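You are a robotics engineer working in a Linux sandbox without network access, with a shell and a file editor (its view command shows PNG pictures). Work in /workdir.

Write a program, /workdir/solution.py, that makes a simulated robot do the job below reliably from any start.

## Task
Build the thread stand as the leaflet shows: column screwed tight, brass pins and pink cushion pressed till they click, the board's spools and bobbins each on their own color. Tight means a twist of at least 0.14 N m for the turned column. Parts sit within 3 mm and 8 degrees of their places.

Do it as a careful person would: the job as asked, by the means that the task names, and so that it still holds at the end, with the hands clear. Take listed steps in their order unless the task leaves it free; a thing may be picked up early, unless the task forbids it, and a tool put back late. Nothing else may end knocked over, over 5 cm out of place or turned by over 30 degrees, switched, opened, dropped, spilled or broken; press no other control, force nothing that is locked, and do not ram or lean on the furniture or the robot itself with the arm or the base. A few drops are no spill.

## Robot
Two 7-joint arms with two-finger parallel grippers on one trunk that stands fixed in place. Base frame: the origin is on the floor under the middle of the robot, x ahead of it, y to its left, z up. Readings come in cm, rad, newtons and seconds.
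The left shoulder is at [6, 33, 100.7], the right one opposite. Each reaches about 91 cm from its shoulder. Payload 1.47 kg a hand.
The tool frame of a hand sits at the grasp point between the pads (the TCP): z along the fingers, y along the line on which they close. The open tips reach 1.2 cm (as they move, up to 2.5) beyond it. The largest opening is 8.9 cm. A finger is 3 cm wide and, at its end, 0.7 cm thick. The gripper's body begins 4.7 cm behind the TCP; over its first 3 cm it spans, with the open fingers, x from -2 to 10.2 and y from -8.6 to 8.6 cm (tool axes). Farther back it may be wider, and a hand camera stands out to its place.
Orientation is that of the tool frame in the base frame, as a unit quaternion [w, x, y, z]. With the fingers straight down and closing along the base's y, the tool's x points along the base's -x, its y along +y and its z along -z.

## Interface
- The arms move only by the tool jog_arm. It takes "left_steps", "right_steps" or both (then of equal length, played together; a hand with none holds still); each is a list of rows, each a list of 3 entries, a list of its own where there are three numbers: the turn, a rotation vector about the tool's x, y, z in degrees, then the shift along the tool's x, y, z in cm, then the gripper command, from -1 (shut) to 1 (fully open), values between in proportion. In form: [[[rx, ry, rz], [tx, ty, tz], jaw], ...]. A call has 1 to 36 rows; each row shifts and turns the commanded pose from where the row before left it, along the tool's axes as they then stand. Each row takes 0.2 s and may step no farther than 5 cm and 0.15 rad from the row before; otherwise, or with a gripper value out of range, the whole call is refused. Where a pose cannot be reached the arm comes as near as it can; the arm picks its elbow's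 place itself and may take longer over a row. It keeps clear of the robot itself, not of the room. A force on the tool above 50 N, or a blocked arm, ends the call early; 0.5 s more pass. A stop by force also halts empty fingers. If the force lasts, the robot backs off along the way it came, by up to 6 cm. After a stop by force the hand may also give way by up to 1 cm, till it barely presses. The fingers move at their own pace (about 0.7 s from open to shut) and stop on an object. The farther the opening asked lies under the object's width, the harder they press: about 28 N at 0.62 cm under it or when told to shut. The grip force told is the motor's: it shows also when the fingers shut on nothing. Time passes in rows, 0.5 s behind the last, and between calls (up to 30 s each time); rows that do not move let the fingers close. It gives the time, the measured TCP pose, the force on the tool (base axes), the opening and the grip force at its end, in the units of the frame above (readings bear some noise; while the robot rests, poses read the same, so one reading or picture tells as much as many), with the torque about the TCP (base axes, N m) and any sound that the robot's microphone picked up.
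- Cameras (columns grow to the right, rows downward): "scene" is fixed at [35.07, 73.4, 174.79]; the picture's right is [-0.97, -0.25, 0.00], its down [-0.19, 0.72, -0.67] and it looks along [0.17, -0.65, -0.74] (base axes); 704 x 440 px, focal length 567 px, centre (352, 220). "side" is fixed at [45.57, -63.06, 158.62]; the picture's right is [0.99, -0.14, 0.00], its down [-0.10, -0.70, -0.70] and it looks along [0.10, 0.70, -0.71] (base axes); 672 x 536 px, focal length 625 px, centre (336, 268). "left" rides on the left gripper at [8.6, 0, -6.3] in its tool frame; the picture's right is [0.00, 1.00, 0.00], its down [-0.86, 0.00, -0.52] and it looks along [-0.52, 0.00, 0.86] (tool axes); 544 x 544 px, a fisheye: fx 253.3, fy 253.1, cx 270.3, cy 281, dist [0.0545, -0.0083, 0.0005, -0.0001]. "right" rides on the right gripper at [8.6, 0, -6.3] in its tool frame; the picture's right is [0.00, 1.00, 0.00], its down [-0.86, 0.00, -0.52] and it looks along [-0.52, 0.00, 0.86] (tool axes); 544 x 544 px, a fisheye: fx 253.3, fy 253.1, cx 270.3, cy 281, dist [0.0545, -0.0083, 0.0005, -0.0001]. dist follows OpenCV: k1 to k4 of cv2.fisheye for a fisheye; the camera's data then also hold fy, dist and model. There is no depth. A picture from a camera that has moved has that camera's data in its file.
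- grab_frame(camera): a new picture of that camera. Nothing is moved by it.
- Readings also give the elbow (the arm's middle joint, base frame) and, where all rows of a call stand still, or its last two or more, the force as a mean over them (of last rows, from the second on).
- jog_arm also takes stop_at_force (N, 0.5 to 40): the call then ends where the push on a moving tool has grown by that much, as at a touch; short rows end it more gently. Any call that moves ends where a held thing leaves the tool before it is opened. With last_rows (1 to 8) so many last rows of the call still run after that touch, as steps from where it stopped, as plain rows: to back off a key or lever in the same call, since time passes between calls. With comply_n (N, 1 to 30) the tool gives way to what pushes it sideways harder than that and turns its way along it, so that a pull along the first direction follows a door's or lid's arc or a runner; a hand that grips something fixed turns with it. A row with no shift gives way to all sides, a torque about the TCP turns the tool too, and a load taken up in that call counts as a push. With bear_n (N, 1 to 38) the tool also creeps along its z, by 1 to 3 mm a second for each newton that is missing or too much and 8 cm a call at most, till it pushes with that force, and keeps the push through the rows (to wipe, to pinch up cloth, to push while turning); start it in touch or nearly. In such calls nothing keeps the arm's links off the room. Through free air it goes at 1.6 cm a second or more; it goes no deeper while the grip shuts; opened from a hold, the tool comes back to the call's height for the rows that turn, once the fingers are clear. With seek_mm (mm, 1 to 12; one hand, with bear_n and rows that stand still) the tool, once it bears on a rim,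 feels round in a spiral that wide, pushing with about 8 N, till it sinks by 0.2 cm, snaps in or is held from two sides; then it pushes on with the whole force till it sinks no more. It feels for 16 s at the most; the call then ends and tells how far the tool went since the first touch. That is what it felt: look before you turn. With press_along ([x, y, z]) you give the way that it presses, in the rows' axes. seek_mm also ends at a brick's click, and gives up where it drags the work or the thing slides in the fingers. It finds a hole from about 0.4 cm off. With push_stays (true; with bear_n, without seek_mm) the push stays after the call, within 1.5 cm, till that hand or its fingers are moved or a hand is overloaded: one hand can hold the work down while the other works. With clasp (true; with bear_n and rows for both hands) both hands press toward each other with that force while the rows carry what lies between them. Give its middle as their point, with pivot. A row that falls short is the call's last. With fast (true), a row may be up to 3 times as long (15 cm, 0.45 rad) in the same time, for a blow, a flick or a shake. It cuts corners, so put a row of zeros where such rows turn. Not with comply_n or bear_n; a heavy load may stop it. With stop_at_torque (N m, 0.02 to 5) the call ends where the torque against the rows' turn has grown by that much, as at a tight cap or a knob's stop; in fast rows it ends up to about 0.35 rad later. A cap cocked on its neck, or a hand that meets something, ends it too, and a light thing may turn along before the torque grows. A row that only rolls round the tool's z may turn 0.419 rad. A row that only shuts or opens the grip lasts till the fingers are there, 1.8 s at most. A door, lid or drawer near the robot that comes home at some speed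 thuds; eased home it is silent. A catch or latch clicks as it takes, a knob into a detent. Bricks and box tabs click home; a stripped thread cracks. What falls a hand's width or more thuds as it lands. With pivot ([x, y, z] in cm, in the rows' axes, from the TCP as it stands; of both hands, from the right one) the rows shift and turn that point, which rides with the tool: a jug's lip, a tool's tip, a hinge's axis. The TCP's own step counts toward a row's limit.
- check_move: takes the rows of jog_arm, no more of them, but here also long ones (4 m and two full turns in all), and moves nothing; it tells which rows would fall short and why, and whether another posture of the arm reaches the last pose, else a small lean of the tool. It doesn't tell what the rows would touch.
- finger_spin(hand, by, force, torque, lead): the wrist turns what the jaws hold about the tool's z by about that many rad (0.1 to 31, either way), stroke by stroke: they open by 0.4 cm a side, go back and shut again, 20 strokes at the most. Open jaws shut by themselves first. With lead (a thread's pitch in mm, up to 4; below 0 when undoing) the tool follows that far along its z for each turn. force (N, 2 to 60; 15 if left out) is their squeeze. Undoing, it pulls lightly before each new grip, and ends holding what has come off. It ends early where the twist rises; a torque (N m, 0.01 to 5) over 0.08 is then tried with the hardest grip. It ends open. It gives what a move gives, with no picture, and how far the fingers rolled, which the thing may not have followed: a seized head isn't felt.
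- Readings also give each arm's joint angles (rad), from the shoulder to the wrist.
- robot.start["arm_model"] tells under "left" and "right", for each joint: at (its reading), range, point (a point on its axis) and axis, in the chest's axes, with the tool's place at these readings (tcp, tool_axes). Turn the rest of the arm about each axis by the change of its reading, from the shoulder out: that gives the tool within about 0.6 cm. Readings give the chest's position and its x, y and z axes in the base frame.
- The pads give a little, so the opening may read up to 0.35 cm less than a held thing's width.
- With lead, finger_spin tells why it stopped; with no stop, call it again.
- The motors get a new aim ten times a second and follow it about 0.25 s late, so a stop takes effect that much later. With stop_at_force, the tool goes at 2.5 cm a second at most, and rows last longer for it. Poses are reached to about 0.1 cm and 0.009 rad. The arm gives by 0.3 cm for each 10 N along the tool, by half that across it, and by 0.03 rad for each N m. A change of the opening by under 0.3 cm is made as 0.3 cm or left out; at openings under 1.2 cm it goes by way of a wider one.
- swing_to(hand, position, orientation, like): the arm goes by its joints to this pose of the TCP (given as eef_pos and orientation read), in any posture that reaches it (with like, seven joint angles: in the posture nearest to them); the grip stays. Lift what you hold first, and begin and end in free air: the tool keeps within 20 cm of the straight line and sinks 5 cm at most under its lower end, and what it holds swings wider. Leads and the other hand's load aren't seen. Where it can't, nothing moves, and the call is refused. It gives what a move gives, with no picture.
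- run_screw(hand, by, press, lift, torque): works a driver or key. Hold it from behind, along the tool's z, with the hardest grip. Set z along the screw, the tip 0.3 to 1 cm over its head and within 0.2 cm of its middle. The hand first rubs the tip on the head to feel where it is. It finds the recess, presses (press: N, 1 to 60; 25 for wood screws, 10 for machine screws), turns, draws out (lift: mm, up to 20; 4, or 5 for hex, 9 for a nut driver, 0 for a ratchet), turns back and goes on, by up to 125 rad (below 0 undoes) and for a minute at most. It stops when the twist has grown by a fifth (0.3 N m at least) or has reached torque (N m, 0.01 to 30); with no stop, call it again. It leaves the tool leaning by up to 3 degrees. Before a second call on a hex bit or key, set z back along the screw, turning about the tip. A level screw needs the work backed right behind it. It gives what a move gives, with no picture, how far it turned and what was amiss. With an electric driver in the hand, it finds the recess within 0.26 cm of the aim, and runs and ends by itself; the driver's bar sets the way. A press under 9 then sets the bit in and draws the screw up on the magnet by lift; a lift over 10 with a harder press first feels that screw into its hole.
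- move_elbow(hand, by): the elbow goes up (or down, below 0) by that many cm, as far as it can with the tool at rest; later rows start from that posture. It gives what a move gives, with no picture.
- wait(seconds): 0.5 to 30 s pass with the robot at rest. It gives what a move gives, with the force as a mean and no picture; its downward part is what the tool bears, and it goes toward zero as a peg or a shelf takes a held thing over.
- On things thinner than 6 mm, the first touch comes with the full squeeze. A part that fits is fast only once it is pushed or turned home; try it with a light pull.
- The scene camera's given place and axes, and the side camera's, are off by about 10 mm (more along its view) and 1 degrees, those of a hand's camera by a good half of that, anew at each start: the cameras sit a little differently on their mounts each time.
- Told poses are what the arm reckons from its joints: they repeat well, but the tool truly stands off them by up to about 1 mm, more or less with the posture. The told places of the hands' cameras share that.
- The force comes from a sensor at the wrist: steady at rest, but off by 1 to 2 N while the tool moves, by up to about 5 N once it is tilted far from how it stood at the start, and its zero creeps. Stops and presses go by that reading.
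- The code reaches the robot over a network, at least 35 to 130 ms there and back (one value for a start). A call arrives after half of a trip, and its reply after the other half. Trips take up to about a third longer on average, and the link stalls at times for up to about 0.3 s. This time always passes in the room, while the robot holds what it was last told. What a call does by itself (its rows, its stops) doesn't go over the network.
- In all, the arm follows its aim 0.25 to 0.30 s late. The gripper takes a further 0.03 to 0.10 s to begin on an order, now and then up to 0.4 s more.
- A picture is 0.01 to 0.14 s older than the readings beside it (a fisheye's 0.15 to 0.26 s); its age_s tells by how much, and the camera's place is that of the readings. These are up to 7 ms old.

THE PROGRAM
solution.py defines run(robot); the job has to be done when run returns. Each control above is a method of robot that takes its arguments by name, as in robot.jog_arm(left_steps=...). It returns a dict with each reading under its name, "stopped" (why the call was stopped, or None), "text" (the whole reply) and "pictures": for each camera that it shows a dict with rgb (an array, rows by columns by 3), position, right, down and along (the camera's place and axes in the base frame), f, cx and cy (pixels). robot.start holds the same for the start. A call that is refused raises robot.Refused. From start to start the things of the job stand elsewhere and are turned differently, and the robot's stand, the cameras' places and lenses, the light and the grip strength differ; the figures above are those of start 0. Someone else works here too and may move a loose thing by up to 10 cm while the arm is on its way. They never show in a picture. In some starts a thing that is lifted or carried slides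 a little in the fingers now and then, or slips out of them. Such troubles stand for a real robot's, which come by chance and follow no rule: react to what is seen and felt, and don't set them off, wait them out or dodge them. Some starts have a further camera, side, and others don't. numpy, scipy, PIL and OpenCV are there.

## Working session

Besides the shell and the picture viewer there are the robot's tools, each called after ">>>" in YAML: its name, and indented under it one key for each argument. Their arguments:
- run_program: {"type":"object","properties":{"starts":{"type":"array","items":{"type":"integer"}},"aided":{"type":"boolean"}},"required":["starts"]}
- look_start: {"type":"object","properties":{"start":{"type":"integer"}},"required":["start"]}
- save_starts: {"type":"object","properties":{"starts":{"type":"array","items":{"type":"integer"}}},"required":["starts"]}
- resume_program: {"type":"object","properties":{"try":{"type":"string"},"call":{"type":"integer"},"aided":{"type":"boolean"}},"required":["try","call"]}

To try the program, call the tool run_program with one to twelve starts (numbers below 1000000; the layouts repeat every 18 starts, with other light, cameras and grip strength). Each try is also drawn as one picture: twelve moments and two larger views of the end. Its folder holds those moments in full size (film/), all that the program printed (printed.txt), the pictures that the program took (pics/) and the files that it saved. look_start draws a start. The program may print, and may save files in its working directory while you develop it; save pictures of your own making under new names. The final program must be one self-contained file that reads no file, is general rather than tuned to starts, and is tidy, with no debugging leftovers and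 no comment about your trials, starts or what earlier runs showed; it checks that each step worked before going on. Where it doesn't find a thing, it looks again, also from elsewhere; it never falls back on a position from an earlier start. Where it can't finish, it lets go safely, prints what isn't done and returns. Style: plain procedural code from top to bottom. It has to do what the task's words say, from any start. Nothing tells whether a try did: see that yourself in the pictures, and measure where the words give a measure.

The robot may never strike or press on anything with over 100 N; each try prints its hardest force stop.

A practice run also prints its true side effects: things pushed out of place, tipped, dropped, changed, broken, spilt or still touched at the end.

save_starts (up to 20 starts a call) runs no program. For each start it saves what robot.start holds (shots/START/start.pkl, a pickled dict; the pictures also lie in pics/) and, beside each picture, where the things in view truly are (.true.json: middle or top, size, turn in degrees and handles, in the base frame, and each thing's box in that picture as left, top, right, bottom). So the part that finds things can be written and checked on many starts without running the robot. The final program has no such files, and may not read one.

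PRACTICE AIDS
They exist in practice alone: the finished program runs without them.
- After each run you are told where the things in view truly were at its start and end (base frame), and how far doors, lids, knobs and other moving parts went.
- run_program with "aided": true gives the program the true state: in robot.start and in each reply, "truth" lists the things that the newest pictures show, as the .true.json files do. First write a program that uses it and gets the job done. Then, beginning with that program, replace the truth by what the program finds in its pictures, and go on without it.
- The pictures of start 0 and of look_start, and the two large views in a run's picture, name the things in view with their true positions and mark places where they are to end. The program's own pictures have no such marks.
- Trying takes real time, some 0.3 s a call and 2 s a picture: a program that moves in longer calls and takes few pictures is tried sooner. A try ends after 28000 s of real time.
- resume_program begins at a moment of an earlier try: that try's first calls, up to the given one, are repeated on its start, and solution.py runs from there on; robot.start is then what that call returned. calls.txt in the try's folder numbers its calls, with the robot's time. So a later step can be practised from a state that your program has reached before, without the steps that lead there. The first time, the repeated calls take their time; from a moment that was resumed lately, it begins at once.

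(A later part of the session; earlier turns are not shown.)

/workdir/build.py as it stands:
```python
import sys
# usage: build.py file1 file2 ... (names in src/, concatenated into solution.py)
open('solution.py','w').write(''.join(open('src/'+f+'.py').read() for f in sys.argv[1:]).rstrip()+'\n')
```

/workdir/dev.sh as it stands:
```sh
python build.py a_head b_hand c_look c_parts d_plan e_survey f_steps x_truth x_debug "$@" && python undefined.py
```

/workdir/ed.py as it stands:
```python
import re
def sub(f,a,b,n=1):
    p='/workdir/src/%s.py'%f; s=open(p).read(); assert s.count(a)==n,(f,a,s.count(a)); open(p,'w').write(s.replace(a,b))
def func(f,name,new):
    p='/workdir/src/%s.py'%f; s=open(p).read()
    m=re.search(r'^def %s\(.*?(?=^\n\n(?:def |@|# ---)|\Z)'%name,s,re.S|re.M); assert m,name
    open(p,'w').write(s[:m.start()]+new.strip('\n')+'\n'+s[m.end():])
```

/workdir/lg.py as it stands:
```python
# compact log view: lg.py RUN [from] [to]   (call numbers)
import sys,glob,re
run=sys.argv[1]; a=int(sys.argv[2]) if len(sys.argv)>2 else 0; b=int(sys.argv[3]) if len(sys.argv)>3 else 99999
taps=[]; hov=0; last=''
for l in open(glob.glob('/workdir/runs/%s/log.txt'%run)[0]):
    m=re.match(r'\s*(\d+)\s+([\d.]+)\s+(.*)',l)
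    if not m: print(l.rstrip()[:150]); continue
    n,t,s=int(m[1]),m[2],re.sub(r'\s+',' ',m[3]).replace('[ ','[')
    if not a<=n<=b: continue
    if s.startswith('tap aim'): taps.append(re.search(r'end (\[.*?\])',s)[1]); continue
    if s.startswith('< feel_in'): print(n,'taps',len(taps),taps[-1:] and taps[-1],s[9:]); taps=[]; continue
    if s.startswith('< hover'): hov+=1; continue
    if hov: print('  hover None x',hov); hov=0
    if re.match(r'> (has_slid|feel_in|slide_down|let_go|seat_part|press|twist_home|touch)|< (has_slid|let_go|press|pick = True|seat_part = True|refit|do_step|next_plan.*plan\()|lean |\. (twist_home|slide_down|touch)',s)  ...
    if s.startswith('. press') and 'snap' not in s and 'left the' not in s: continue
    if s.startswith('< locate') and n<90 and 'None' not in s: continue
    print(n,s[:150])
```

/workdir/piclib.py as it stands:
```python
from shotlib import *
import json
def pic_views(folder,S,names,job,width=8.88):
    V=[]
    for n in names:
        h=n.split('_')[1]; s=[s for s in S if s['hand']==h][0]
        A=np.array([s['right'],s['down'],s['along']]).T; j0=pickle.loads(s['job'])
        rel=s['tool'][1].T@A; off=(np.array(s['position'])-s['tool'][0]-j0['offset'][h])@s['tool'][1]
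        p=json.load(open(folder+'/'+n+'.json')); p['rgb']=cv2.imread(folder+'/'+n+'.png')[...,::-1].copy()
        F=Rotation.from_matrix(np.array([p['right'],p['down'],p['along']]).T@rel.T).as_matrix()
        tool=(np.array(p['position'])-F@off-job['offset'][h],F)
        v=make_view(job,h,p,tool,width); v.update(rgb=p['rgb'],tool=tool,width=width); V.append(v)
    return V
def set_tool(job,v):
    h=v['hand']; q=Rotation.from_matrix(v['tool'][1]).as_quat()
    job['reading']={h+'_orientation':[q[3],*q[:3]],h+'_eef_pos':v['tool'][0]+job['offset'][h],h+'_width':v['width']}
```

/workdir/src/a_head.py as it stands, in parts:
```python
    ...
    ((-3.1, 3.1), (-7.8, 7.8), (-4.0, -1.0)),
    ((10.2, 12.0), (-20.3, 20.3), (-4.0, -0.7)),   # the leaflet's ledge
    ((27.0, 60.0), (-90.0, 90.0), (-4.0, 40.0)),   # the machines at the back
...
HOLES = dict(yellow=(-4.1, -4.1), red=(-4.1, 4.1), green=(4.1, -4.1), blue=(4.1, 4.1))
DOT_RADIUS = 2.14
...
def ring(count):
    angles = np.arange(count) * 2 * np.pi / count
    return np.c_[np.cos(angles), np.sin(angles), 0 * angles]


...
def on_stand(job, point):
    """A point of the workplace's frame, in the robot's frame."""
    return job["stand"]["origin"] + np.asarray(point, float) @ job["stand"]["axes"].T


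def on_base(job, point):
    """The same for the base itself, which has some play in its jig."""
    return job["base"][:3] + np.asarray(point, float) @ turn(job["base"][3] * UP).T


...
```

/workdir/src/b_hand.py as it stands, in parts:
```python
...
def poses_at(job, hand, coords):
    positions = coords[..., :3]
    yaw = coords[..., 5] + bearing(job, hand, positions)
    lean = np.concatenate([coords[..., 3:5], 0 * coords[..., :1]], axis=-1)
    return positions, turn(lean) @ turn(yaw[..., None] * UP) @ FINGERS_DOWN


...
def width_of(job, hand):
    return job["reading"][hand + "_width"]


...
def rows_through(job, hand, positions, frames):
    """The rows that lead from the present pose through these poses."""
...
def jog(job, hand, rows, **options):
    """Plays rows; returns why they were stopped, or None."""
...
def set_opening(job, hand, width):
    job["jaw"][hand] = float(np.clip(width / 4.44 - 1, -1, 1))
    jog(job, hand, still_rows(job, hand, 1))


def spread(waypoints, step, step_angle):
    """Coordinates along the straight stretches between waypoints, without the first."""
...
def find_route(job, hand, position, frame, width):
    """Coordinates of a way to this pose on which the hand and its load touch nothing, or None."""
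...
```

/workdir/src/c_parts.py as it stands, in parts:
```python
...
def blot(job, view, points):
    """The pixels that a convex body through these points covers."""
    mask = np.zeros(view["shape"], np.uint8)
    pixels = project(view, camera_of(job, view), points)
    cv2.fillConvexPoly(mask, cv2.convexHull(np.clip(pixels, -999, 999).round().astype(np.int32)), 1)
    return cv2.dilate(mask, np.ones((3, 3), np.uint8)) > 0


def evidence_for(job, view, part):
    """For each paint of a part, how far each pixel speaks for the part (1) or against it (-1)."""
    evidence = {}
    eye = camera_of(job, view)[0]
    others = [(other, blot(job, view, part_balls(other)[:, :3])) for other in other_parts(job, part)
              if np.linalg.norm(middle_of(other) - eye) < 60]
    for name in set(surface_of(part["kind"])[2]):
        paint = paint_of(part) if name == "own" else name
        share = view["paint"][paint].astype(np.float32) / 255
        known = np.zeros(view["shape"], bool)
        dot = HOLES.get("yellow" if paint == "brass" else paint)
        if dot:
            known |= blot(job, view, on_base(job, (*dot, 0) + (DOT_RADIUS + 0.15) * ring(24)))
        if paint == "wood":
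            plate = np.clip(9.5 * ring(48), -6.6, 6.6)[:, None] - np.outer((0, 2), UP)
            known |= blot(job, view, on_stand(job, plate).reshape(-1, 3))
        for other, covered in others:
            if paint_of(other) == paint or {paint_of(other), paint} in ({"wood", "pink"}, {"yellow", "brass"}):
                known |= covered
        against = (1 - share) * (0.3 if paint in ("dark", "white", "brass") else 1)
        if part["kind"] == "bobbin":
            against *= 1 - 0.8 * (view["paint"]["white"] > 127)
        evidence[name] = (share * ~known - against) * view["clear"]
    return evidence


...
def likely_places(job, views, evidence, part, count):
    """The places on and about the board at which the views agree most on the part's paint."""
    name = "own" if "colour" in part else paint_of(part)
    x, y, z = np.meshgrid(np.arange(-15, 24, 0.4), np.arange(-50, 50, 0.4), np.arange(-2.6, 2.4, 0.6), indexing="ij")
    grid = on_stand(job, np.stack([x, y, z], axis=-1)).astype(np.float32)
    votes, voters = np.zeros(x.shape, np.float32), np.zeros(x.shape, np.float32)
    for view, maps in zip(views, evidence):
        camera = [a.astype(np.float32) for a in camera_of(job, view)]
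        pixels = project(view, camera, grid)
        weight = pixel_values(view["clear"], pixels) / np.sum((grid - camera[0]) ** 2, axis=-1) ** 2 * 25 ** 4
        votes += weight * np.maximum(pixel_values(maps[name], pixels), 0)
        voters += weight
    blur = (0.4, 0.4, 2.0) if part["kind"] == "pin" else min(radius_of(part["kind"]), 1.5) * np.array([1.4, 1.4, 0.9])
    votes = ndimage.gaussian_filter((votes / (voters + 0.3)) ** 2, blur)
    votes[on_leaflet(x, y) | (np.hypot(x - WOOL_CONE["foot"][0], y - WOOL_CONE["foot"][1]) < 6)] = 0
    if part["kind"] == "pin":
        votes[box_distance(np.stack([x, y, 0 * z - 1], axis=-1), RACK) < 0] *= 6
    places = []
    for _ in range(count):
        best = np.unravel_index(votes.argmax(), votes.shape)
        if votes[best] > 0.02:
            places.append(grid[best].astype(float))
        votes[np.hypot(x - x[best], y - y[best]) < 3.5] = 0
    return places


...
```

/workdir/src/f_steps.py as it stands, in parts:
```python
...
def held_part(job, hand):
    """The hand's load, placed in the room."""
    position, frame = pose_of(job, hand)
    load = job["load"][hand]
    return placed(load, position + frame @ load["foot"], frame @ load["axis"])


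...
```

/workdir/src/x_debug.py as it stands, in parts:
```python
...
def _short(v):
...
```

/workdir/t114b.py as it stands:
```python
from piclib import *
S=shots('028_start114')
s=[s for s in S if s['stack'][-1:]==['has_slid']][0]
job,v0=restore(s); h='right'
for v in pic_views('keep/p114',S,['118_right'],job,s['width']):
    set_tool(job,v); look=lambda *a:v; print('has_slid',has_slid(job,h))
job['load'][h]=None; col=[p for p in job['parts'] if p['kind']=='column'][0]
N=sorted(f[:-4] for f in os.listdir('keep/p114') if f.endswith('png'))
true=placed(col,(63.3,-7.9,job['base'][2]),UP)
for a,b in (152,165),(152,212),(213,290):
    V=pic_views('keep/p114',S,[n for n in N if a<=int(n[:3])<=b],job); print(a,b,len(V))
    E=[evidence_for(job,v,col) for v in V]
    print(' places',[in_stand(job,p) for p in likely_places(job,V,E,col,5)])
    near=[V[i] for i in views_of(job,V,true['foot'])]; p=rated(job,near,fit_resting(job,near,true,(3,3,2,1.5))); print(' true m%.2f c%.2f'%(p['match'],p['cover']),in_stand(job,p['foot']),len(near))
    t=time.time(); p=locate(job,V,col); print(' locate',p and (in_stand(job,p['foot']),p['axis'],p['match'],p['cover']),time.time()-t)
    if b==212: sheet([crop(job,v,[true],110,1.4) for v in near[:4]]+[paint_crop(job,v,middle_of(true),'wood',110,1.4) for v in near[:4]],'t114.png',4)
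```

View /workdir/v/t114.png

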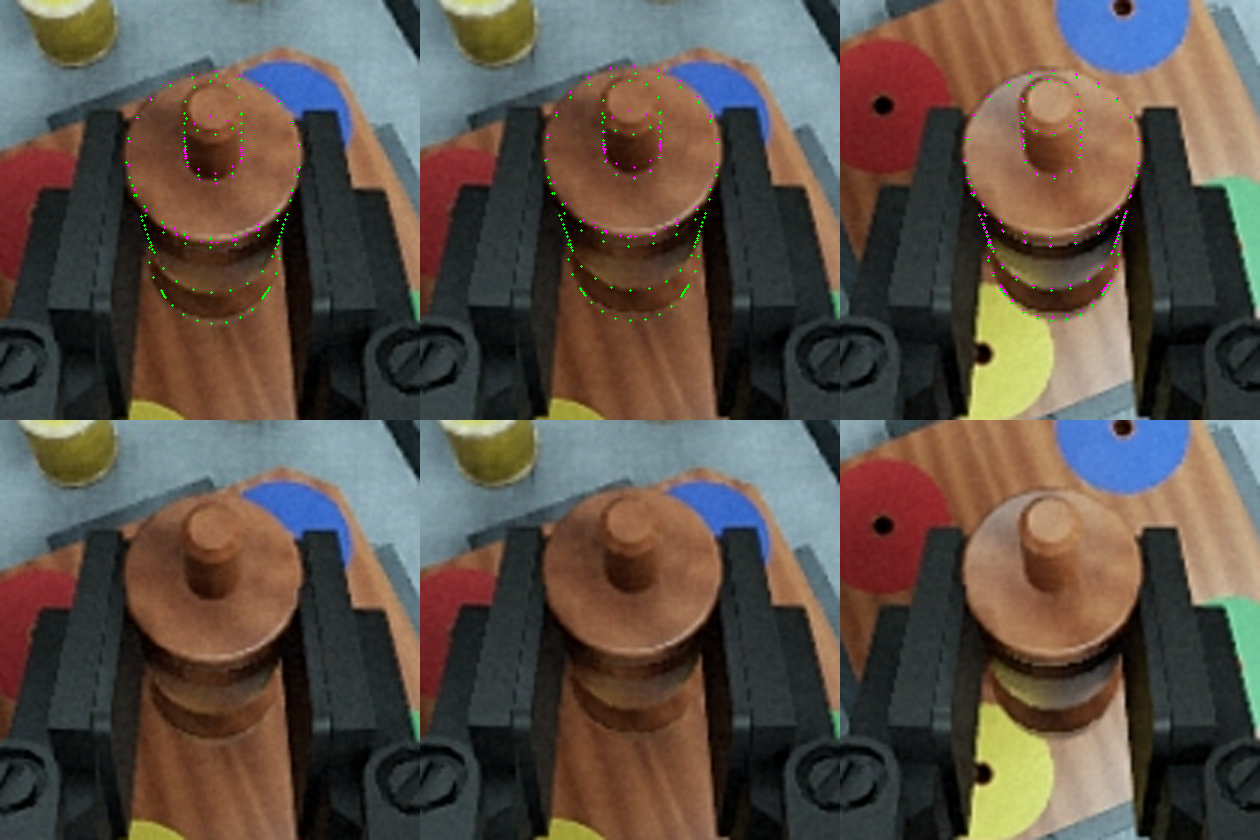

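```bash
cd /workdir && sed -i 's/look=lambda \*a:v;/import shotlib; shotlib.look=lambda *a:v;/' t114b.py && OMP_NUM_THREADS=1 python t114b.py
```

```text
has_slid False
152 165 5
 places [array([-1.8, -7.2,  2.2]), array([ -2.2, -10.8,  -0.8]), array([ -3.8, -14. ,  -2.6]), array([ 5.8, 28.8,  2.2]), array([-11.4,  -0. ,  -2.6])]
 true m0.69 c0.39 [-0.77 -1.96 -0.  ] 3
 locate (array([-1.29, -6.42,  0.89]), array([0.07, 0.51, 0.86]), np.float64(0.23228325100656094), np.float64(0.5663743233476496)) 0.7001335620880127
152 212 17
 places [array([10.2, -9.2,  2.2]), array([10.2, 10. ,  2.2]), array([ 6.2, 28.8,  2.2]), array([-11. ,  -0.4,  -2.6]), array([  7.4, -38.8,   2.2])]
 true m0.54 c0.25 [-0.74 -1.96 -0.  ] 6
 locate (array([  3.23, -47.98,  -0.96]), array([0.67, 0.69, 0.26]), np.float64(0.3830433946146098), np.float64(0.4511095884742722)) 1.3305985927581787
213 290 24
 places [array([10.2, -9.6,  2.2]), array([10.2, 10. ,  2.2]), array([ 6.2, 28. ,  2.2]), array([ 7.8, 31.2,  0.4]), array([-11. ,  -0.8,  -2.6])]
 true m0.49 c0.23 [-0.74 -1.95 -0.  ] 6
 locate None 1.5861639976501465
```

View /workdir/v/t114.png

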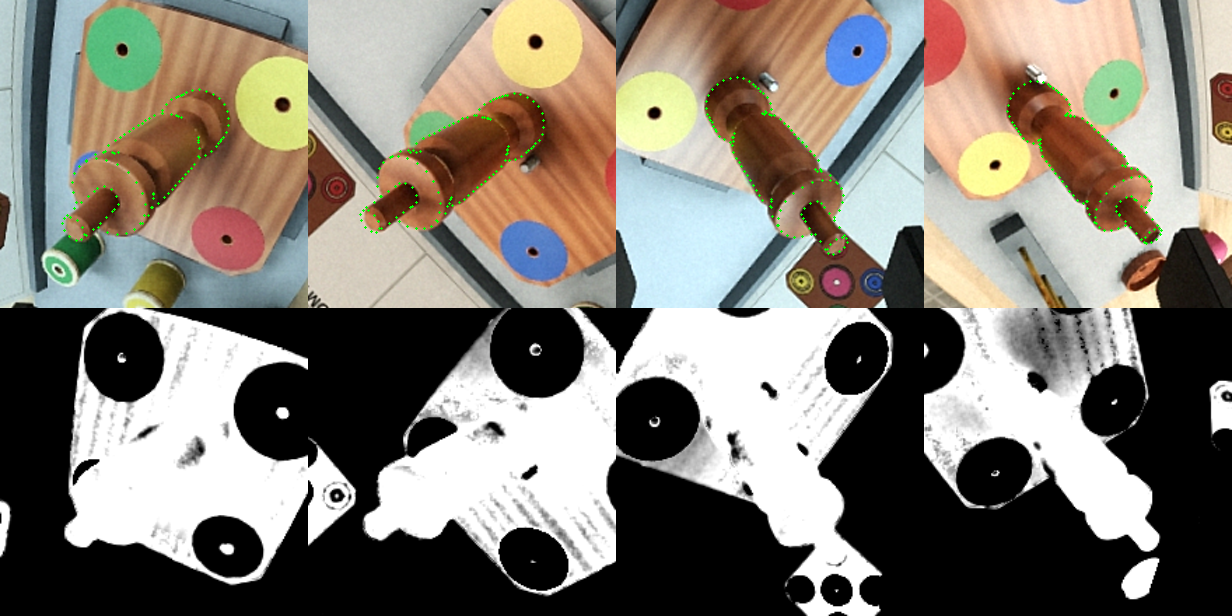

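```bash
cd /workdir && cat > e4.py <<'EOF'
from ed import *
sub('c_parts','''            known |= blot(job, view, on_stand(job, plate).reshape(-1, 3))
''','''            known |= blot(job, view, on_stand(job, plate).reshape(-1, 3))
            for hole in HOLES.values():
                known &= ~blot(job, view, on_base(job, (*hole, 0) + (DOT_RADIUS - 0.3) * ring(24)))
''')
sub('c_parts','''    """The places on and about the board at which the views agree most on the part's paint."""
''','''    """The places on and about the board at which the views agree most on the part's paint.

    Wood hardly shows on the base, so a wooden part that was lost is always looked for there too.
    """
''')
sub('c_parts','''    places = []
    for _ in range(count):''','''    places = list(on_base(job, 3 * ring(4))) if name == "wood" and "was" in part else []
    for _ in range(count):''')
EOF
python e4.py; OMP_NUM_THREADS=1 python t114b.py; cat tseat.py; cat tempty.py; cat tplan.py
```

```text
has_slid False
152 165 5
 places [array([ 3., -0.,  0.]), array([-0.,  3.,  0.]), array([-3.,  0.,  0.]), array([ 0., -3.,  0.]), array([-1.8, -7.2,  2.2]), array([ -2.2, -10.8,  -0.8]), array([ -3.8, -14. ,  -2.6]), array([ 5.8, 28.8,  2.2]), array([-11.4,  -0. ,  -2.6])]
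 true m0.69 c0.41 [-0.77 -1.96 -0.  ] 3
 locate (array([-0.77, -1.96, -0.  ]), array([-0.,  0.,  1.]), np.float64(0.6863103621326044), np.float64(0.40781554342486714)) 1.6912798881530762
152 212 17
 places [array([ 3., -0.,  0.]), array([-0.,  3.,  0.]), array([-3.,  0.,  0.]), array([ 0., -3.,  0.]), array([10.2, -9.2,  2.2]), array([10.2, 10. ,  2.2]), array([ 6.2, 28.8,  2.2]), array([ 2.6, -3.2,  2.2]), array([-11. ,  -0.4,  -2.6])]
 true m0.54 c0.38 [-0.74 -1.96 -0.  ] 6
 locate (array([-0.74, -1.96, -0.  ]), array([-0.,  0.,  1.]), np.float64(0.536349317420085), np.float64(0.3842997699388718)) 3.064887046813965
213 290 24
 places [array([ 3., -0.,  0.]), array([-0.,  3.,  0.]), array([-3.,  0.,  0.]), array([ 0., -3.,  0.]), array([10.2, -9.6,  2.2]), array([10.2, 10. ,  2.2]), array([ 6.2, 28. ,  2.2]), array([ 7.8, 31.2,  0.4]), array([-11. ,  -0.8,  -2.6])]
 true m0.49 c0.34 [-0.74 -1.95 -0.  ] 6
 locate (array([-0.72, -1.95, -0.  ]), array([0., 0., 1.]), np.float64(0.4813896969594969), np.float64(0.3645552805152138)) 3.0527591705322266
from shotlib import *
def test(job,views,part,foot):
    ev=[evidence_for(job,v,part) for v in views]
    r=radius_of(part['kind'])+.3
    out=[]
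    for off in np.r_[np.zeros((1,3)),r*ring(10)]:
        pose=placed(part,foot+off,UP)
        f=rated(job,views,fit_to_edges(job,views,pose,(4,3,2,1.5),((0.1,0.1,0.4),0.03)),ev); f['shift']=np.linalg.norm(f['foot']-pose['foot']); f['off']=np.linalg.norm((f['foot']-foot)[:2]); out.append(f)
    s=out[0]; ok=s['match']+min(s['cover'],0)>.25 and s['shift']<.5
    alts=[f['quality'] for f in out[1:] if f['off']>.7*r and abs(f['foot'][2]-foot[2])<.3]
    return ok,s['quality'],max(alts,default=0),s
rng=np.random.default_rng(0)
for run in sys.argv[1:]:
  for s in shots(run):
    if s['stack'][-1:]!=['seat_part']: continue
    job,v=restore(s)
    ps=[p for p in job['parts'] if 'seat' in p and not p['seated'] and 'colour' in p]
    if not ps: continue
    part=ps[0]; foot=part['seat']['foot']
    ok,q,a,f=test(job,[v],part,foot)
    sight=foot-camera_of(job,v)[0]; h=unit(sight*(1,1,0)); r=radius_of(part['kind'])+.28
    neg=[test(job,[v],part,foot+sg*r*h) for sg in (1,-1)]
    print(run[-8:],s['n'],name_of(part).ljust(13),'down %3.0f'%angle_between(sight,-UP),int(ok),'q %.1f alt %.1f m%.2f c%.2f'%(q,a,f['match'],f['cover']),'| neg',*['%d %.1f/%.1f'%n[:3] for n in neg])
from shotlib import *
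order=list(SEATS); out=[]
for run in sys.argv[2:]:
  for s in shots(run):
    if s['n']<100 or not s['truth'] or 'has_slid' in s['stack']: continue
    job,v=restore(s); cam=camera_of(job,v)
    now=[k for k in order if not all(p['done'] for p in job['parts'] if p['kind']==k)]
    if not now: continue
    T=truth_parts(s['truth'])
    for p in job['parts']:
        if p['kind']!=now[0]: continue
        if p['kind']=='pin' and p['id']!=[q['id'] for q in job['parts'] if q['kind']=='pin'][0]: continue
        seat=seat_of(job,p) if p['kind']!='pin' or sum(q['done'] for q in job['parts'] if q['kind']=='pin')<4 else None
        pose=placed(dict(p,id=p['id'] if p['kind']!='pin' else -1),seat['foot']+seat['proud']*UP,UP)
        d=np.linalg.norm(cam[0]-pose['foot']); a=angle_between(cam[0]-pose['foot'],UP)
        if a>58 or d>36 or not pixel_values(v['clear'],project(v,cam,middle_of(pose)+.8*ring(4))).any(): continue
        there=any(t['kind']==p['kind'] and np.linalg.norm(middle_of(t)-middle_of(pose))<.6 for t in T) or (p['seated'] and p['kind']!='pin')
        f=rated(job,[v],fit_to_edges(job,[v],pose,(4,3,2,1.5),((0.1,0.1,0.4),0.03)))
        out.append((run[4:],s['n'],name_of(p),there,f['match'],f['cover'],np.linalg.norm(f['foot']-pose['foot']),d,a,s['stack'][-1] if s['stack'] else ''))
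pickle.dump(out,open(sys.argv[1],'wb'))
# simulates the planner over perceived layouts: tplan.py N..
exec(open('shotlib.py').read())
np.set_printoptions(precision=1,suppress=True)
def show(job,pl):
    if not pl: return 'NONE'
    v=pl[0]
    return '%s %s %.2f w%.2f+%.1f slant %d lean %d roll %d gap %.1f'%('final' if v['seat'] else 'RELAY',v['hand'],v['score'],v['width'],v['opening']-v['width'],np.degrees(np.arctan2(v['part']['axis']@v['frame'][:,0],-v['part']['axis']@v['frame'][:,2])),angle_between(v['frame'][:,2],-UP),np.degrees(coordinates(job,v['hand'],v['position'],v['frame'])[5]),v['goal']['foot'][2]-(v['seat']['foot'][2] if v['seat'] else 0))
def load(s):
    job=pickle.load(open(f'v/job{s}.pkl','rb'))
    job['base']=np.r_[job['stand']['origin'],np.arctan2(job['stand']['axes'][1,0],job['stand']['axes'][0,0])]
    job.setdefault('offset',{h:np.zeros(3) for h in HANDS})
    for p in job['parts']: p.update(seated=False,done=False,searches=0,failed=())
    return job
def simulate(job,s,kinds=SEATS,everything=False):
    for kind in kinds:
        relays=0
        while any(p['kind']==kind and not p['done'] for p in job['parts']):
            t=time.time(); pl=next_plan(job,kind); pl=[pl] if pl else []
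            if not pl or relays>3:
                for p in job['parts']:
                    if p['kind']==kind and not p['done']: print(s,name_of(p),in_stand(job,middle_of(p)),p['axis'],'NONE <<<<<<<<'); p.update(done=True,seated=True,foot=seat_of(job,p)['foot'],axis=UP)
                break
            p=job['parts'][pl[0]['part']['id']]
            if everything or pl[0]['score']<3.3 or not pl[0]['seat'] or relays: print(s,name_of(p).ljust(14),in_stand(job,middle_of(p)),p['axis'],'%.0fs'%(time.time()-t),show(job,pl),flush=True)
            if pl[0]['seat']: p.update(foot=pl[0]['seat']['foot'],axis=UP,done=True,seated=True); relays=0
            else: p.update(foot=pl[0]['goal']['foot'],axis=pl[0]['goal']['axis']); relays+=1
if __name__=='__main__':
  for s in map(int,sys.argv[1:]): simulate(load(s),s)
```

```bash
cd /workdir && cat > e5.py <<'EOF'
from ed import *
sub('a_head','''    ((10.2, 12.0), (-20.3, 20.3)''','''    ((-0.3, 0.3), (-0.3, 0.3), (-4.0, 1.3)),       # the column's stud
    ((10.2, 12.0), (-20.3, 20.3)''')
EOF
python e5.py; cat > src/x_drop.py <<'EOF'

_DROP=dict(column=2,collar=2,cushion=2)
_fr2=follow_route
def follow_route(job,hand,position,frame,opening=None):
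    load=job['load'][hand]
    if load and _DROP.get(load['kind']) and 'seat_part' in _J['stack']:
        w=find_route(job,hand,position,frame,width_of(job,hand))
        if w is None: return False
        _DROP[load['kind']]-=1; rng=np.random.default_rng(_N[0]+int(1e4*abs(job['mount'][hand][0])))
        c=spread(w,2.0,0.135); k=1+int(len(c)*rng.uniform(.3,1))
        jog(job,hand,rows_through(job,hand,*poses_at(job,hand,c[:k])))
        if job['load'][hand]:
            log('PRACTICE DROP',_short(held_part(job,hand)),k,len(c))
            set_opening(job,hand,width_of(job,hand)+.6); set_opening(job,hand,0)
        return False
    return _fr2(job,hand,position,frame,opening)
EOF
bash dev.sh x_drop
```

```text
(no output)
```

>>> run_program:
  starts: [1,2,3,7]
  aided: true

```text
start 1: the program ran to its end; ended at 1438 s after 874 calls; force stops 0; side effects: none; picture: runs/029_start1/film.png
truly, at the start (base frame, cm): green wooden spool middle [78.7, 24.9, 87.5], turned 87.0 degrees; green plastic bobbin middle [70.5, 9.3, 87.5], turned -159.0 degrees; red wooden spool middle [54.6, 22.4, 88.9], turned 151.0 degrees; red plastic bobbin middle [69.1, 13.8, 87.5], turned -52.0 degrees; blue wooden spool middle [54.9, 12.3, 88.9], turned -158.0 degrees; blue plastic bobbin middle [65.4, 3.1, 87.5], turned 18.0 degrees; yellow wooden spool middle [54.4, 3.4, 88.9], turned 3.0 degrees; yellow plastic bobbin middle [74.6, 19.7, 87.5], turned -94.0 degrees; cushion collar middle [64.5, -30.5, 87.7], turned -50.0 degrees; turned column middle [67.2, -22.2, 88.3], turned -111.0 degrees; brass pin middle [58.2, -18.5, 90.7], turned -90.0 degrees; brass pin middle [58.2, -23.3, 90.7], turned -90.0 degrees; brass pin middle [58.2, -28.1,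 90.7], turned -90.0 degrees; brass pin middle [58.2, -32.9, 90.7], turned -90.0 degrees; pink cushion top middle [78.4, -34.2, 88.5], turned 22.0 degrees; thread stand base middle [64.0, -6.0, 88.5], turned -90.0 degrees
truly, at the end (base frame, cm): green wooden spool middle [68.1, -10.2, 90.9], turned -161.0 degrees; green plastic bobbin middle [68.1, -10.2, 93.5], turned 171.0 degrees; red wooden spool middle [60.1, -1.9, 90.9], turned 129.0 degrees; red plastic bobbin middle [60.0, -1.9, 93.5], turned -67.0 degrees; blue wooden spool middle [68.2, -2.0, 90.9], turned 164.0 degrees; blue plastic bobbin middle [68.2, -2.0, 93.5], turned -21.0 degrees; yellow wooden spool middle [59.8, -9.9, 90.9], turned 16.0 degrees; yellow plastic bobbin middle [59.8, -10.0, 93.5], turned -117.0 degrees; cushion collar middle [64.0, -6.0, 98.2], turned -64.0 degrees; turned column middle [64.0, -6.0, 94.0], turned -179.0 degrees; brass pin middle [68.2, -2.0, 91.5], turned -75.0 degrees; brass pin middle [60.0, -1.8, 91.5], turned -105.0 degrees; brass pin middle [59.8, -10.0, 91.5], turned -75.0 degrees; brass pin middle [68.0, -10.2, 91.5], turned -22.0 degrees; pink cushion top middle [64.0, -6.0, 100.0], turned 146.0 degrees
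The column has slipped out of the fingers.
The column has slipped out of the fingers.
The column is screwed in with 0.21 N m.
The collar has slipped out of the fingers.
The collar has slipped out of the fingers.
The cushion has slipped out of the fingers.
The cushion has slipped out of the fingers.
The thread stand is built.

start 2: the program ran to its end; ended at 1346 s after 779 calls; force stops 0; side effects: none; picture: runs/029_start2/film.png
truly, at the start (base frame, cm): green wooden spool middle [56.8, 16.4, 88.9], turned 38.0 degrees; green plastic bobbin middle [65.6, -7.6, 87.5], turned -1.0 degrees; red wooden spool middle [54.9, 35.8, 88.9], turned -139.0 degrees; red plastic bobbin middle [53.6, -8.4, 87.1], turned 5.0 degrees; blue wooden spool middle [61.5, 30.5, 88.9], turned 160.0 degrees; blue plastic bobbin middle [74.9, 32.0, 87.5], turned -103.0 degrees; yellow wooden spool middle [54.3, 29.7, 88.9], turned 132.0 degrees; yellow plastic bobbin middle [63.9, 19.1, 87.5], turned -32.0 degrees; cushion collar middle [65.6, -15.6, 87.7], turned -180.0 degrees; turned column middle [61.8, -28.2, 88.3], turned -99.0 degrees; brass pin middle [58.2, -8.5, 90.7], turned -90.0 degrees; brass pin middle [58.2, -13.3, 90.7], turned -90.0 degrees; brass pin middle [58.2, -18.1, 90.7], turned -90.0 degrees; brass pin middle [58.2, -22.9, 90.7], turned -90.0 degrees; pink cushion top middle [70.8, -27.1, 88.9], turned 65.0 degrees; thread stand base middle [64.0, 4.0, 88.5], turned -90.0 degrees
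truly, at the end (base frame, cm): green wooden spool middle [68.1, -0.3, 90.9], turned 68.0 degrees; green plastic bobbin middle [68.0, -0.2, 93.5], turned 16.0 degrees; red wooden spool middle [60.0, 8.2, 90.9], turned -170.0 degrees; red plastic bobbin middle [60.0, 8.2, 93.5], turned 49.0 degrees; blue wooden spool middle [68.2, 8.0, 90.9], turned 77.0 degrees; blue plastic bobbin middle [68.2, 7.9, 93.5], turned -133.0 degrees; yellow wooden spool middle [59.8, 0.0, 90.9], turned 148.0 degrees; yellow plastic bobbin middle [59.8, -0.1, 93.5], turned -12.0 degrees; cushion collar middle [64.0, 3.9, 98.2], turned 37.0 degrees; turned column middle [64.0, 4.0, 94.0], turned -84.0 degrees; brass pin middle [60.0, 8.1, 91.5], turned -75.0 degrees; brass pin middle [68.0, -0.2, 91.5], turned -82.0 degrees; brass pin middle [68.2, 8.0, 91.5], turned -112.0 degrees; brass pin middle [59.8, -0.1, 91.5], turned -68.0 degrees; pink cushion top middle [64.0, 4.0, 100.0], turned 107.0 degrees
The column has slipped out of the fingers.
The column has slipped out of the fingers.
The column is screwed in with 0.20 N m.
The collar has slipped out of the fingers.
The collar has slipped out of the fingers.
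The cushion has slipped out of the fingers.
The cushion has slipped out of the fingers.
The thread stand is built.

start 3: the program ran to its end; ended at 1974 s after 1228 calls; force stops 0; side effects: none; picture: runs/029_start3/film.png
truly, at the start (base frame, cm): green wooden spool middle [63.2, 35.7, 87.5], turned -174.0 degrees; green plastic bobbin middle [53.5, 2.3, 87.1], turned 8.0 degrees; red wooden spool middle [55.4, 27.8, 88.9], turned -10.0 degrees; red plastic bobbin middle [62.1, -10.9, 87.5], turned -95.0 degrees; blue wooden spool middle [63.5, 11.0, 88.9], turned -107.0 degrees; blue plastic bobbin middle [63.0, 18.2, 87.5], turned 111.0 degrees; yellow wooden spool middle [79.4, 27.6, 87.5], turned -101.0 degrees; yellow plastic bobbin middle [54.4, 21.4, 87.5], turned 111.0 degrees; cushion collar middle [77.9, -29.9, 87.4], turned -79.0 degrees; turned column middle [67.3, 16.4, 88.3], turned -92.0 degrees; brass pin middle [58.2, -13.5, 90.7], turned -90.0 degrees; brass pin middle [58.2, -18.3, 90.7], turned -90.0 degrees; brass pin middle [58.2, -23.1, 90.7], turned -90.0 degrees; brass pin middle [58.2, -27.9, 90.7], turned -90.0 degrees; pink cushion top middle [69.3, -20.5, 88.9], turned 177.0 degrees; thread stand base middle [64.0, -1.0, 88.5], turned -90.0 degrees
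truly, at the end (base frame, cm): green wooden spool middle [68.1, -5.0, 90.9], turned 93.0 degrees; green plastic bobbin middle [68.1, -5.0, 93.5], turned -82.0 degrees; red wooden spool middle [60.1, 3.3, 90.9], turned -32.0 degrees; red plastic bobbin middle [60.0, 3.2, 93.5], turned -5.0 degrees; blue wooden spool middle [68.2, 3.2, 90.9], turned -154.0 degrees; blue plastic bobbin middle [68.2, 3.1, 93.5], turned 98.0 degrees; yellow wooden spool middle [59.7, -5.0, 90.9], turned 61.0 degrees; yellow plastic bobbin middle [59.9, -5.0, 93.5], turned 95.0 degrees; cushion collar middle [69.0, -20.3, 91.8], turned -56.0 degrees; turned column middle [64.0, -1.0, 94.0], turned -56.0 degrees; brass pin middle [60.0, 3.2, 91.5], turned -105.0 degrees; brass pin middle [68.2, 3.1, 91.5], turned -75.0 degrees; brass pin middle [68.0, -5.1, 91.5], turned -37.0 degrees; brass pin middle [59.8, -5.0, 91.5], turned -67.0 degrees; pink cushion top middle [69.3, -20.5, 88.9], turned 177.0 degrees
The column has slipped out of the fingers.
The column has slipped out of the fingers.
The column has slipped out of the fingers.
The column is screwed in with 0.22 N m.
The green spool has slipped out of the fingers.
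The collar has slipped out of the fingers.
Not done: cushion, collar.

start 7: the program ran to its end; ended at 1123 s after 817 calls; force stops 0; side effects: thread spool yellow on the floor; picture: runs/029_start7/film.png
truly, at the start (base frame, cm): green wooden spool middle [60.9, 21.1, 88.9], turned 76.0 degrees; green plastic bobbin middle [51.3, 20.4, 87.5], turned -31.0 degrees; red wooden spool middle [55.0, 36.7, 88.9], turned -2.0 degrees; red plastic bobbin middle [49.3, 12.8, 87.5], turned 140.0 degrees; blue wooden spool middle [72.9, 37.5, 88.0], turned 97.0 degrees; blue plastic bobbin middle [59.5, 29.3, 87.5], turned -163.0 degrees; yellow wooden spool middle [46.5, 30.2, 87.5], turned -93.0 degrees; yellow plastic bobbin middle [64.4, 15.4, 87.5], turned 102.0 degrees; cushion collar middle [60.6, -17.4, 87.7], turned -162.0 degrees; turned column middle [46.9, -1.8, 87.7], turned 104.0 degrees; brass pin middle [53.2, -8.5, 90.7], turned -90.0 degrees; brass pin middle [53.2, -13.3, 90.7], turned -90.0 degrees; brass pin middle [53.2, -18.1, 90.7], turned -90.0 degrees; brass pin middle [53.2, -22.9, 90.7], turned -90.0 degrees; pink cushion top middle [52.0, -30.1, 88.6], turned 102.0 degrees; thread stand base middle [59.0, 4.0, 88.5], turned -90.0 degrees
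truly, at the end (base frame, cm): green wooden spool middle [65.0, 26.2, 88.9], turned 12.0 degrees; green plastic bobbin middle [46.1, 26.7, 86.9], turned -103.0 degrees; red wooden spool middle [51.3, 51.6, 88.0], turned 149.0 degrees; red plastic bobbin middle [47.9, 13.3, 86.9], turned 113.0 degrees; blue wooden spool middle [72.9, 37.5, 88.0], turned 97.0 degrees; blue plastic bobbin middle [63.5, 32.4, 87.5], turned -177.0 degrees; yellow wooden spool middle [31.9, -106.1, 1.5], turned -29.0 degrees; yellow plastic bobbin middle [64.7, 15.8, 87.5], turned 95.0 degrees; cushion collar middle [60.6, -17.4, 87.7], turned -162.0 degrees; turned column middle [59.2, 44.6, 93.4], turned 21.0 degrees; brass pin middle [53.2, -8.5, 90.7], turned -90.0 degrees; brass pin middle [53.2, -13.3, 90.7], turned -90.0 degrees; brass pin middle [53.2, -18.1, 90.7], turned -90.0 degrees; brass pin middle [53.2, -22.9, 90.7], turned -90.0 degrees; pink cushion top middle [51.9, -30.2, 88.6], turned 102.0 degrees; thread stand base middle [59.2, 44.6, 87.6], turned -78.0 degrees
The column has slipped out of the fingers.
Not done: cushion, yellow spool, red spool, green spool, blue spool, yellow bobbin, red bobbin, green bobbin, blue bobbin, column, collar, pin, pin, pin, pin.
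```

```bash
cd /workdir; cp final1.py solution.py; python lg.py 029_start7 72 330 | cut -c1-165 | head -50; grep -h "PRACTICE" runs/029_*/log.txt | tr -s ' ' | cut -c1-120
```

```text
82 < look_closer = None
82 > look_closer [21] pin [-5.72 -22.14 1.8 ] [-0. -0. 1.] m0.38 c0.34
93 < locate [24] pin [-5.72 -22.14 1.8 ] [-0. -0. 1.] m0.38 c0.34 = pin [-5.75 -22.13 1.8 ] [-0. 0. 1.] m0.44 c0.53
93 < look_closer = None
93 > pick plan(right column 3.7 w2.55+1.3 slant -59 lean 42 roll -17 final)
97 seen_again column [-12.13 -5.89 -1.17] [-0.93 -0.32 -0.18] -> [-0.02 0.05 -0. ] m0.62 c0.88 true-est [0.07 0. -0.12] tilt 101
102 PRACTICE DROP column [0.05 0.01 8.95] [-0. 0. 1.] m0.62 c0.88 23 23
104 > unwind right
106 . unwind [52.35 -12.68 104.4 ] F [0.2 0.1 -0.1] T [0.01 0.02 0.04] w 0.0 20.9 the held thing left the tool; the commanded pose is now the 
106 joints right [-2.54 -0.36 2.42 1.69 1.1 1.82 1.1 ] 
108 joints right [-2.61 0.66 2.49 2.02 -0.38 1.66 2.19] 
109 < unwind = None
  hover None x 1
111 < seat_part = None
111 > search 
126 on seat column 4 False true-est [0.5 1.2 1. ] tilt 6
126 < locate [5] column = column [0.38 1.24 6.12] [0.07 -0.06 1. ] m0.49 c0.45
126 < search = None
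126 > pick plan(left column 6.5 w2.55+1.3 slant 0 lean 5 roll -2 final)
132 seen_again column [0.38 1.24 6.12] [0.07 -0.06 1. ] -> [0.1 0.04 0. ] m0.28 c0.55 true-est [0.02 -0.07 -0.02] tilt 6
140 PRACTICE DROP column [-0.01 0.1 9.01] [0.01 -0.01 1. ] m0.28 c0.55 3 5
142 < travel left [59.05 3.97 100.62] = False
145 hold [-0.13 -0. 7.81] [0.01 0. -1. ] true-est [-0. 0.09 -2.66] tilt 1
252 taps 45 [0.27 -0.52 3.92]  = False
252 < seat_part = None
253 > set_down left [12]
  hover None x 1
258 . set_down [54.5 15.95 97.65] F [-0.3 0.3 -2.2] T [-0.02 0.02 0.01] w 2.52 28.6 the force on the tool changed by as much as was asked; the c
261 seen_again column [-4.5 12. 3.1] [0. 0. 1.] m0.28 c0.55 -> None
261 < set_down = None
261 > search 
272 . travel [45.51 37.07 97.55] F [-0.3 1.3 0. ] T [-0.12 0.03 -0.16] w 8.89 0.0 thud 
276 seen_again red spool [-4.09 32.71 -0. ] [0. -0. 1.] -> None
276 seen_again green spool [1.84 17.1 0. ] [0. -0. 1.] -> None
276 seen_again yellow bobbin [5.35 11.42 -1.4 ] [-0. 0. 1.] -> None
276 seen_again red bobbin [-9.75 8.78 -1.4 ] [0. -0. 1.] -> None
276 seen_again green bobbin [-7.78 16.4 -1.4 ] [0. -0. 1.] -> None
276 < locate [5] red spool = None
276 < locate [5] green spool = None
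276 < locate [5] yellow bobbin = yellow bobbin [5.64 11.73 -1.4 ] [-0. 0. 1.] m0.53 c0.48
276 < locate [5] red bobbin = red bobbin [-11.22 9.43 -1.9 ] [-0.93 -0.36 0. ] m0.44 c0.23
276 < locate [5] green bobbin = green bobbin [-13.04 22.59 -1.9 ] [-0.95 0.31 0. ] m0.33 c0.32
276 on seat column 4 False true-est [-3.8 28.3 0.2] tilt 0
276 < locate [5] column = None
276 > look_closer [5] red bobbin [-11.22 9.43 -1.9 ] [-0.93 -0.36 0. ] m0.44 c0.23
285 < locate [8] red bobbin [-11.22 9.43 -1.9 ] [-0.93 -0.36 0. ] m0.44 c0.23 = red bobbin [-11.14 9.23 -1.9 ] [-0.92 -0.39 0. ] m0.44 c0.48
285 < look_closer = None
285 > look_closer [8] green bobbin [-13.04 22.59 -1.9 ] [-0.95 0.31 0. ] m0.33 c0.32
294 < locate [11] green bobbin [-13.04 22.59 -1.9 ] [-0.95 0.31 0. ] m0.33 c0.32 = green bobbin [-12.96 22.67 -1.9 ] [-0.98 0.19 0. ] m0.47 c0.61
294 < look_closer = None
 93 153.0 PRACTICE DROP column [-0.06 -0.28 8.84] [-0.13 0.03 0.99] m0.72 c1.00 20 22
 125 200.8 PRACTICE DROP column [ 1.58 -3.58 8.91] [-0.01 -0.05 1. ] m0.47 c0.63 18 20
 545 947.1 PRACTICE DROP collar [ 2.2 -8.25 13.43] [ 0. -0. 1.] m0.47 c0.99 15 20
 580 1001.7 PRACTICE DROP collar [ 1.22 -1.75 13.47] [-0.05 -0.02 1. ] m0.36 c0.33 12 16
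 787 1314.9 PRACTICE DROP cushion [ 4.96 -11.87 6. ] [0.1 0.05 0.99] m0.42 c0.53 13 22
 814 1347.9 PRACTICE DROP cushion [ 2.73 -6.96 13.03] [ 0.02 -0.02 1. ] m0.82 c0.81 9 14
 103 176.1 PRACTICE DROP column [ 2.17 -5.83 5.96] [-0.37 -0.91 0.18] m0.72 c1.00 13 27
 129 212.5 PRACTICE DROP column [ 2.88 -1.09 6.83] [-0.04 -0.71 0.7 ] m0.76 c0.96 14 22
 528 944.4 PRACTICE DROP collar [ 0.31 -6.67 13.43] [ 0.02 -0.02 1. ] m0.48 c0.98 13 17
 587 1036.0 PRACTICE DROP collar [ 0.44 -3.32 13.45] [ 0. -0.01 1. ] m0.49 c0.98 14 16
 638 1112.9 PRACTICE DROP cushion [ 1.49 -7.38 13.02] [ 0.01 -0.02 1. ] m0.79 c0.84 18 23
 683 1177.8 PRACTICE DROP cushion [ -0.18 -13.21 5.91] [-0.86 -0.08 0.5 ] m0.56 c0.93 8 23
 160 258.2 PRACTICE DROP column [ 2.37 14.44 5.57] [-0.94 -0.13 0.31] m0.77 c0.96 9 24
 678 1228.8 PRACTICE DROP collar [ 5.13 -19.03 6.33] [0.15 0.1 0.98] m0.55 c0.99 8 22
 102 180.0 PRACTICE DROP column [0.05 0.01 8.95] [-0. 0. 1.] m0.62 c0.88 23 23
 140 236.8 PRACTICE DROP column [-0.01 0.1 9.01] [ 0.01 -0.01 1. ] m0.28 c0.55 3 5
```

```bash
cd /workdir && for s in 1 2 3; do echo == $s; python lg.py 029_start$s 85 2000 | grep -E "PRACTICE|locate.* (column|collar|cushion)|taps (1[0-9]|[2-4][0-9])|= False|plan\(.*(column|collar|cushion)|left the tool" | grep -v "^[0-9]* \. " | sed -E 's/< locate (\[[0-9]+\]) ([a-z]+) [^=]*=/locate \1/; s/ m0\.[0-9]+ c[-0-9.]+ [0-9]+ [0-9]+$//' | cut -c1-105 | head -24; done
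```

```text
== 1
93 PRACTICE DROP column [-0.06 -0.28 8.84] [-0.13 0.03 0.99]
95 < travel right [64.62 -7.54 98.99] = False
115 locate [5] column [-2.26 -11.57 -0.6 ] [0.64 -0.77 -0.03] m0.62 c0.83
115 > pick plan(right column 3.5 w2.55+1.3 slant 59 lean 31 roll -63 final)
125 PRACTICE DROP column [1.58 -3.58 8.91] [-0.01 -0.05 1. ]
127 < travel right [62.22 -5.54 100.46] = False
142 locate [5] column [1.76 -3.18 5.1 ] [-0. 0. 1.] m0.40 c0.19
151 locate [8] column [1.74 -3.17 5.1 ] [-0. 0. 1.] m0.39 c0.35
151 > pick plan(right column 6.5 w2.55+1.3 slant 0 lean 0 roll -6 final)
537 > pick plan(right collar 6.0 w5.55+1.3 slant 0 lean 0 roll -2 final)
545 PRACTICE DROP collar [2.2 -8.25 13.43] [0. -0. 1.]
547 < travel right [63.99 -6. 104.24] = False
562 locate [5] collar [2.45 -8.43 -0.11] [-0.05 -0.42 0.91] m0.55 c0.51
571 locate [8] collar [2.44 -8.46 -0.1 ] [-0.05 -0.42 0.91] m0.54 c0.63
571 > pick plan(right collar 5.7 w5.55+1.3 slant 0 lean 24 roll 81 final)
580 PRACTICE DROP collar [1.22 -1.75 13.47] [-0.05 -0.02 1. ]
582 < travel right [63.95 -6.04 104.15] = False
597 locate [5] collar [0.25 -3.32 2.77] [-0.41 0.8 -0.44] m0.39 c0.00
606 locate [8] collar [0.24 -3.32 2.82] [-0.42 0.81 -0.41] m0.39 c0.06
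606 > pick plan(left collar 1.9 w5.55+0.7 slant -90 lean 54 roll -13 RELAY)
646 locate [5] collar [-6.41 15.34 -1.2 ] [-0. -0. 1.] m0.59 c0.93
646 > pick plan(right collar 6.0 w5.55+1.3 slant 0 lean 0 roll 5 final)
652 < pick = False
751 locate [30] collar [-3.52 19.65 -1.2 ] [0. 0. 1.] m0.55 c0.92
== 2
95 > pick plan(right column 3.5 w2.55+1.3 slant -59 lean 30 roll 35 final)
103 PRACTICE DROP column [2.17 -5.83 5.96] [-0.37 -0.91 0.18]
105 < travel right [62.78 4.98 98.94] = False
120 locate [5] column [7.02 -9.57 -0.6 ] [-0.41 -0.91 -0.02] m0.56 c0.99
120 > pick plan(right column 3.4 w2.55+1.3 slant -59 lean 31 roll 43 final)
129 PRACTICE DROP column [2.88 -1.09 6.83] [-0.04 -0.71 0.7 ]
131 < travel right [62.52 5.18 98.94] = False
146 locate [5] column [9.12 -3.65 -0.67] [0. -1. -0.02] m0.51 c0.96
146 > pick plan(right column 2.6 w0.74+0.7 slant -90 lean 30 roll 66 RELAY)
164 > pick plan(right column 3.4 w2.55+1.3 slant -59 lean 30 roll 36 final)
518 > pick plan(right collar 5.6 w5.55+1.3 slant 14 lean 14 roll -1 final)
528 PRACTICE DROP collar [0.31 -6.67 13.43] [0.02 -0.02 1. ]
530 < travel right [64.34 4.21 104.51] = False
545 locate [5] collar [2.91 -13.54 -1.2 ] [-0. 0. -1.] m0.71 c0.98
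545 > pick plan(right collar 2.3 w5.55+1.3 slant 150 lean 30 roll -96 RELAY)
573 locate [5] collar [2.84 -16.9 -1.2 ] [-0. 0. 1.] m0.57 c0.88
573 > pick plan(right collar 5.6 w5.55+1.3 slant 14 lean 15 roll -3 final)
587 PRACTICE DROP collar [0.44 -3.32 13.45] [0. -0.01 1. ]
589 < travel right [64.35 4.21 104.4 ] = False
604 locate [5] collar [-0.04 -13.59 -1.2 ] [-0. 0. 1.] m0.48 c0.92
604 > pick plan(left collar 5.6 w5.55+1.3 slant 15 lean 15 roll 6 final)
625 > pick plan(right cushion 5.6 w4.65+1.3 slant 14 lean 14 roll -5 final)
638 PRACTICE DROP cushion [1.49 -7.38 13.02] [0.01 -0.02 1. ]
640 < travel right [63.83 3.91 105.57] = False
== 3
92 > pick plan(left column 2.9 w2.55+0.8 slant -59 lean 31 roll 13 final)
99 < pick = False
114 locate [5] column [2.85 14.64 -0.6 ] [-1. 0.07 -0.02] m0.64 c0.96
114 > pick plan(left column 3.2 w2.55+1.3 slant -90 lean 1 roll 13 RELAY)
128 > pick plan(left column 3.6 w2.55+1.3 slant -59 lean 30 roll 7 final)
136 < travel left [64.49 0.43 98.98] = False
151 locate [5] column [3.18 24.72 -0.6 ] [-1. 0.01 -0.02] m0.69 c0.96
151 > pick plan(left column 3.4 w2.55+1.3 slant -59 lean 31 roll 8 final)
160 PRACTICE DROP column [2.37 14.44 5.57] [-0.94 -0.13 0.31]
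162 < travel left [64.61 0.73 98.99] = False
177 locate [5] column [0.68 16.44 -0.6 ] [-1. 0.04 -0.02] m0.61 c0.97
177 > pick plan(left column 2.6 w2.55+0.8 slant -59 lean 31 roll 14 final)
211 taps 11 [0.11 0.34 0.26]  = True
483 < travel right [67.68 -6.09 102.02] = False
610 < pick = False
667 > pick plan(right collar 4.4 w5.55+1.3 slant -29 lean 21 roll -144 final)
678 PRACTICE DROP collar [5.13 -19.03 6.33] [0.15 0.1 0.98]
680 < travel right [63.89 -0.96 104.77] = False
695 locate [5] None
736 locate [18] None
835 locate [30] None
929 locate [30] None
1028 locate [30] None
1127 locate [30] None
```

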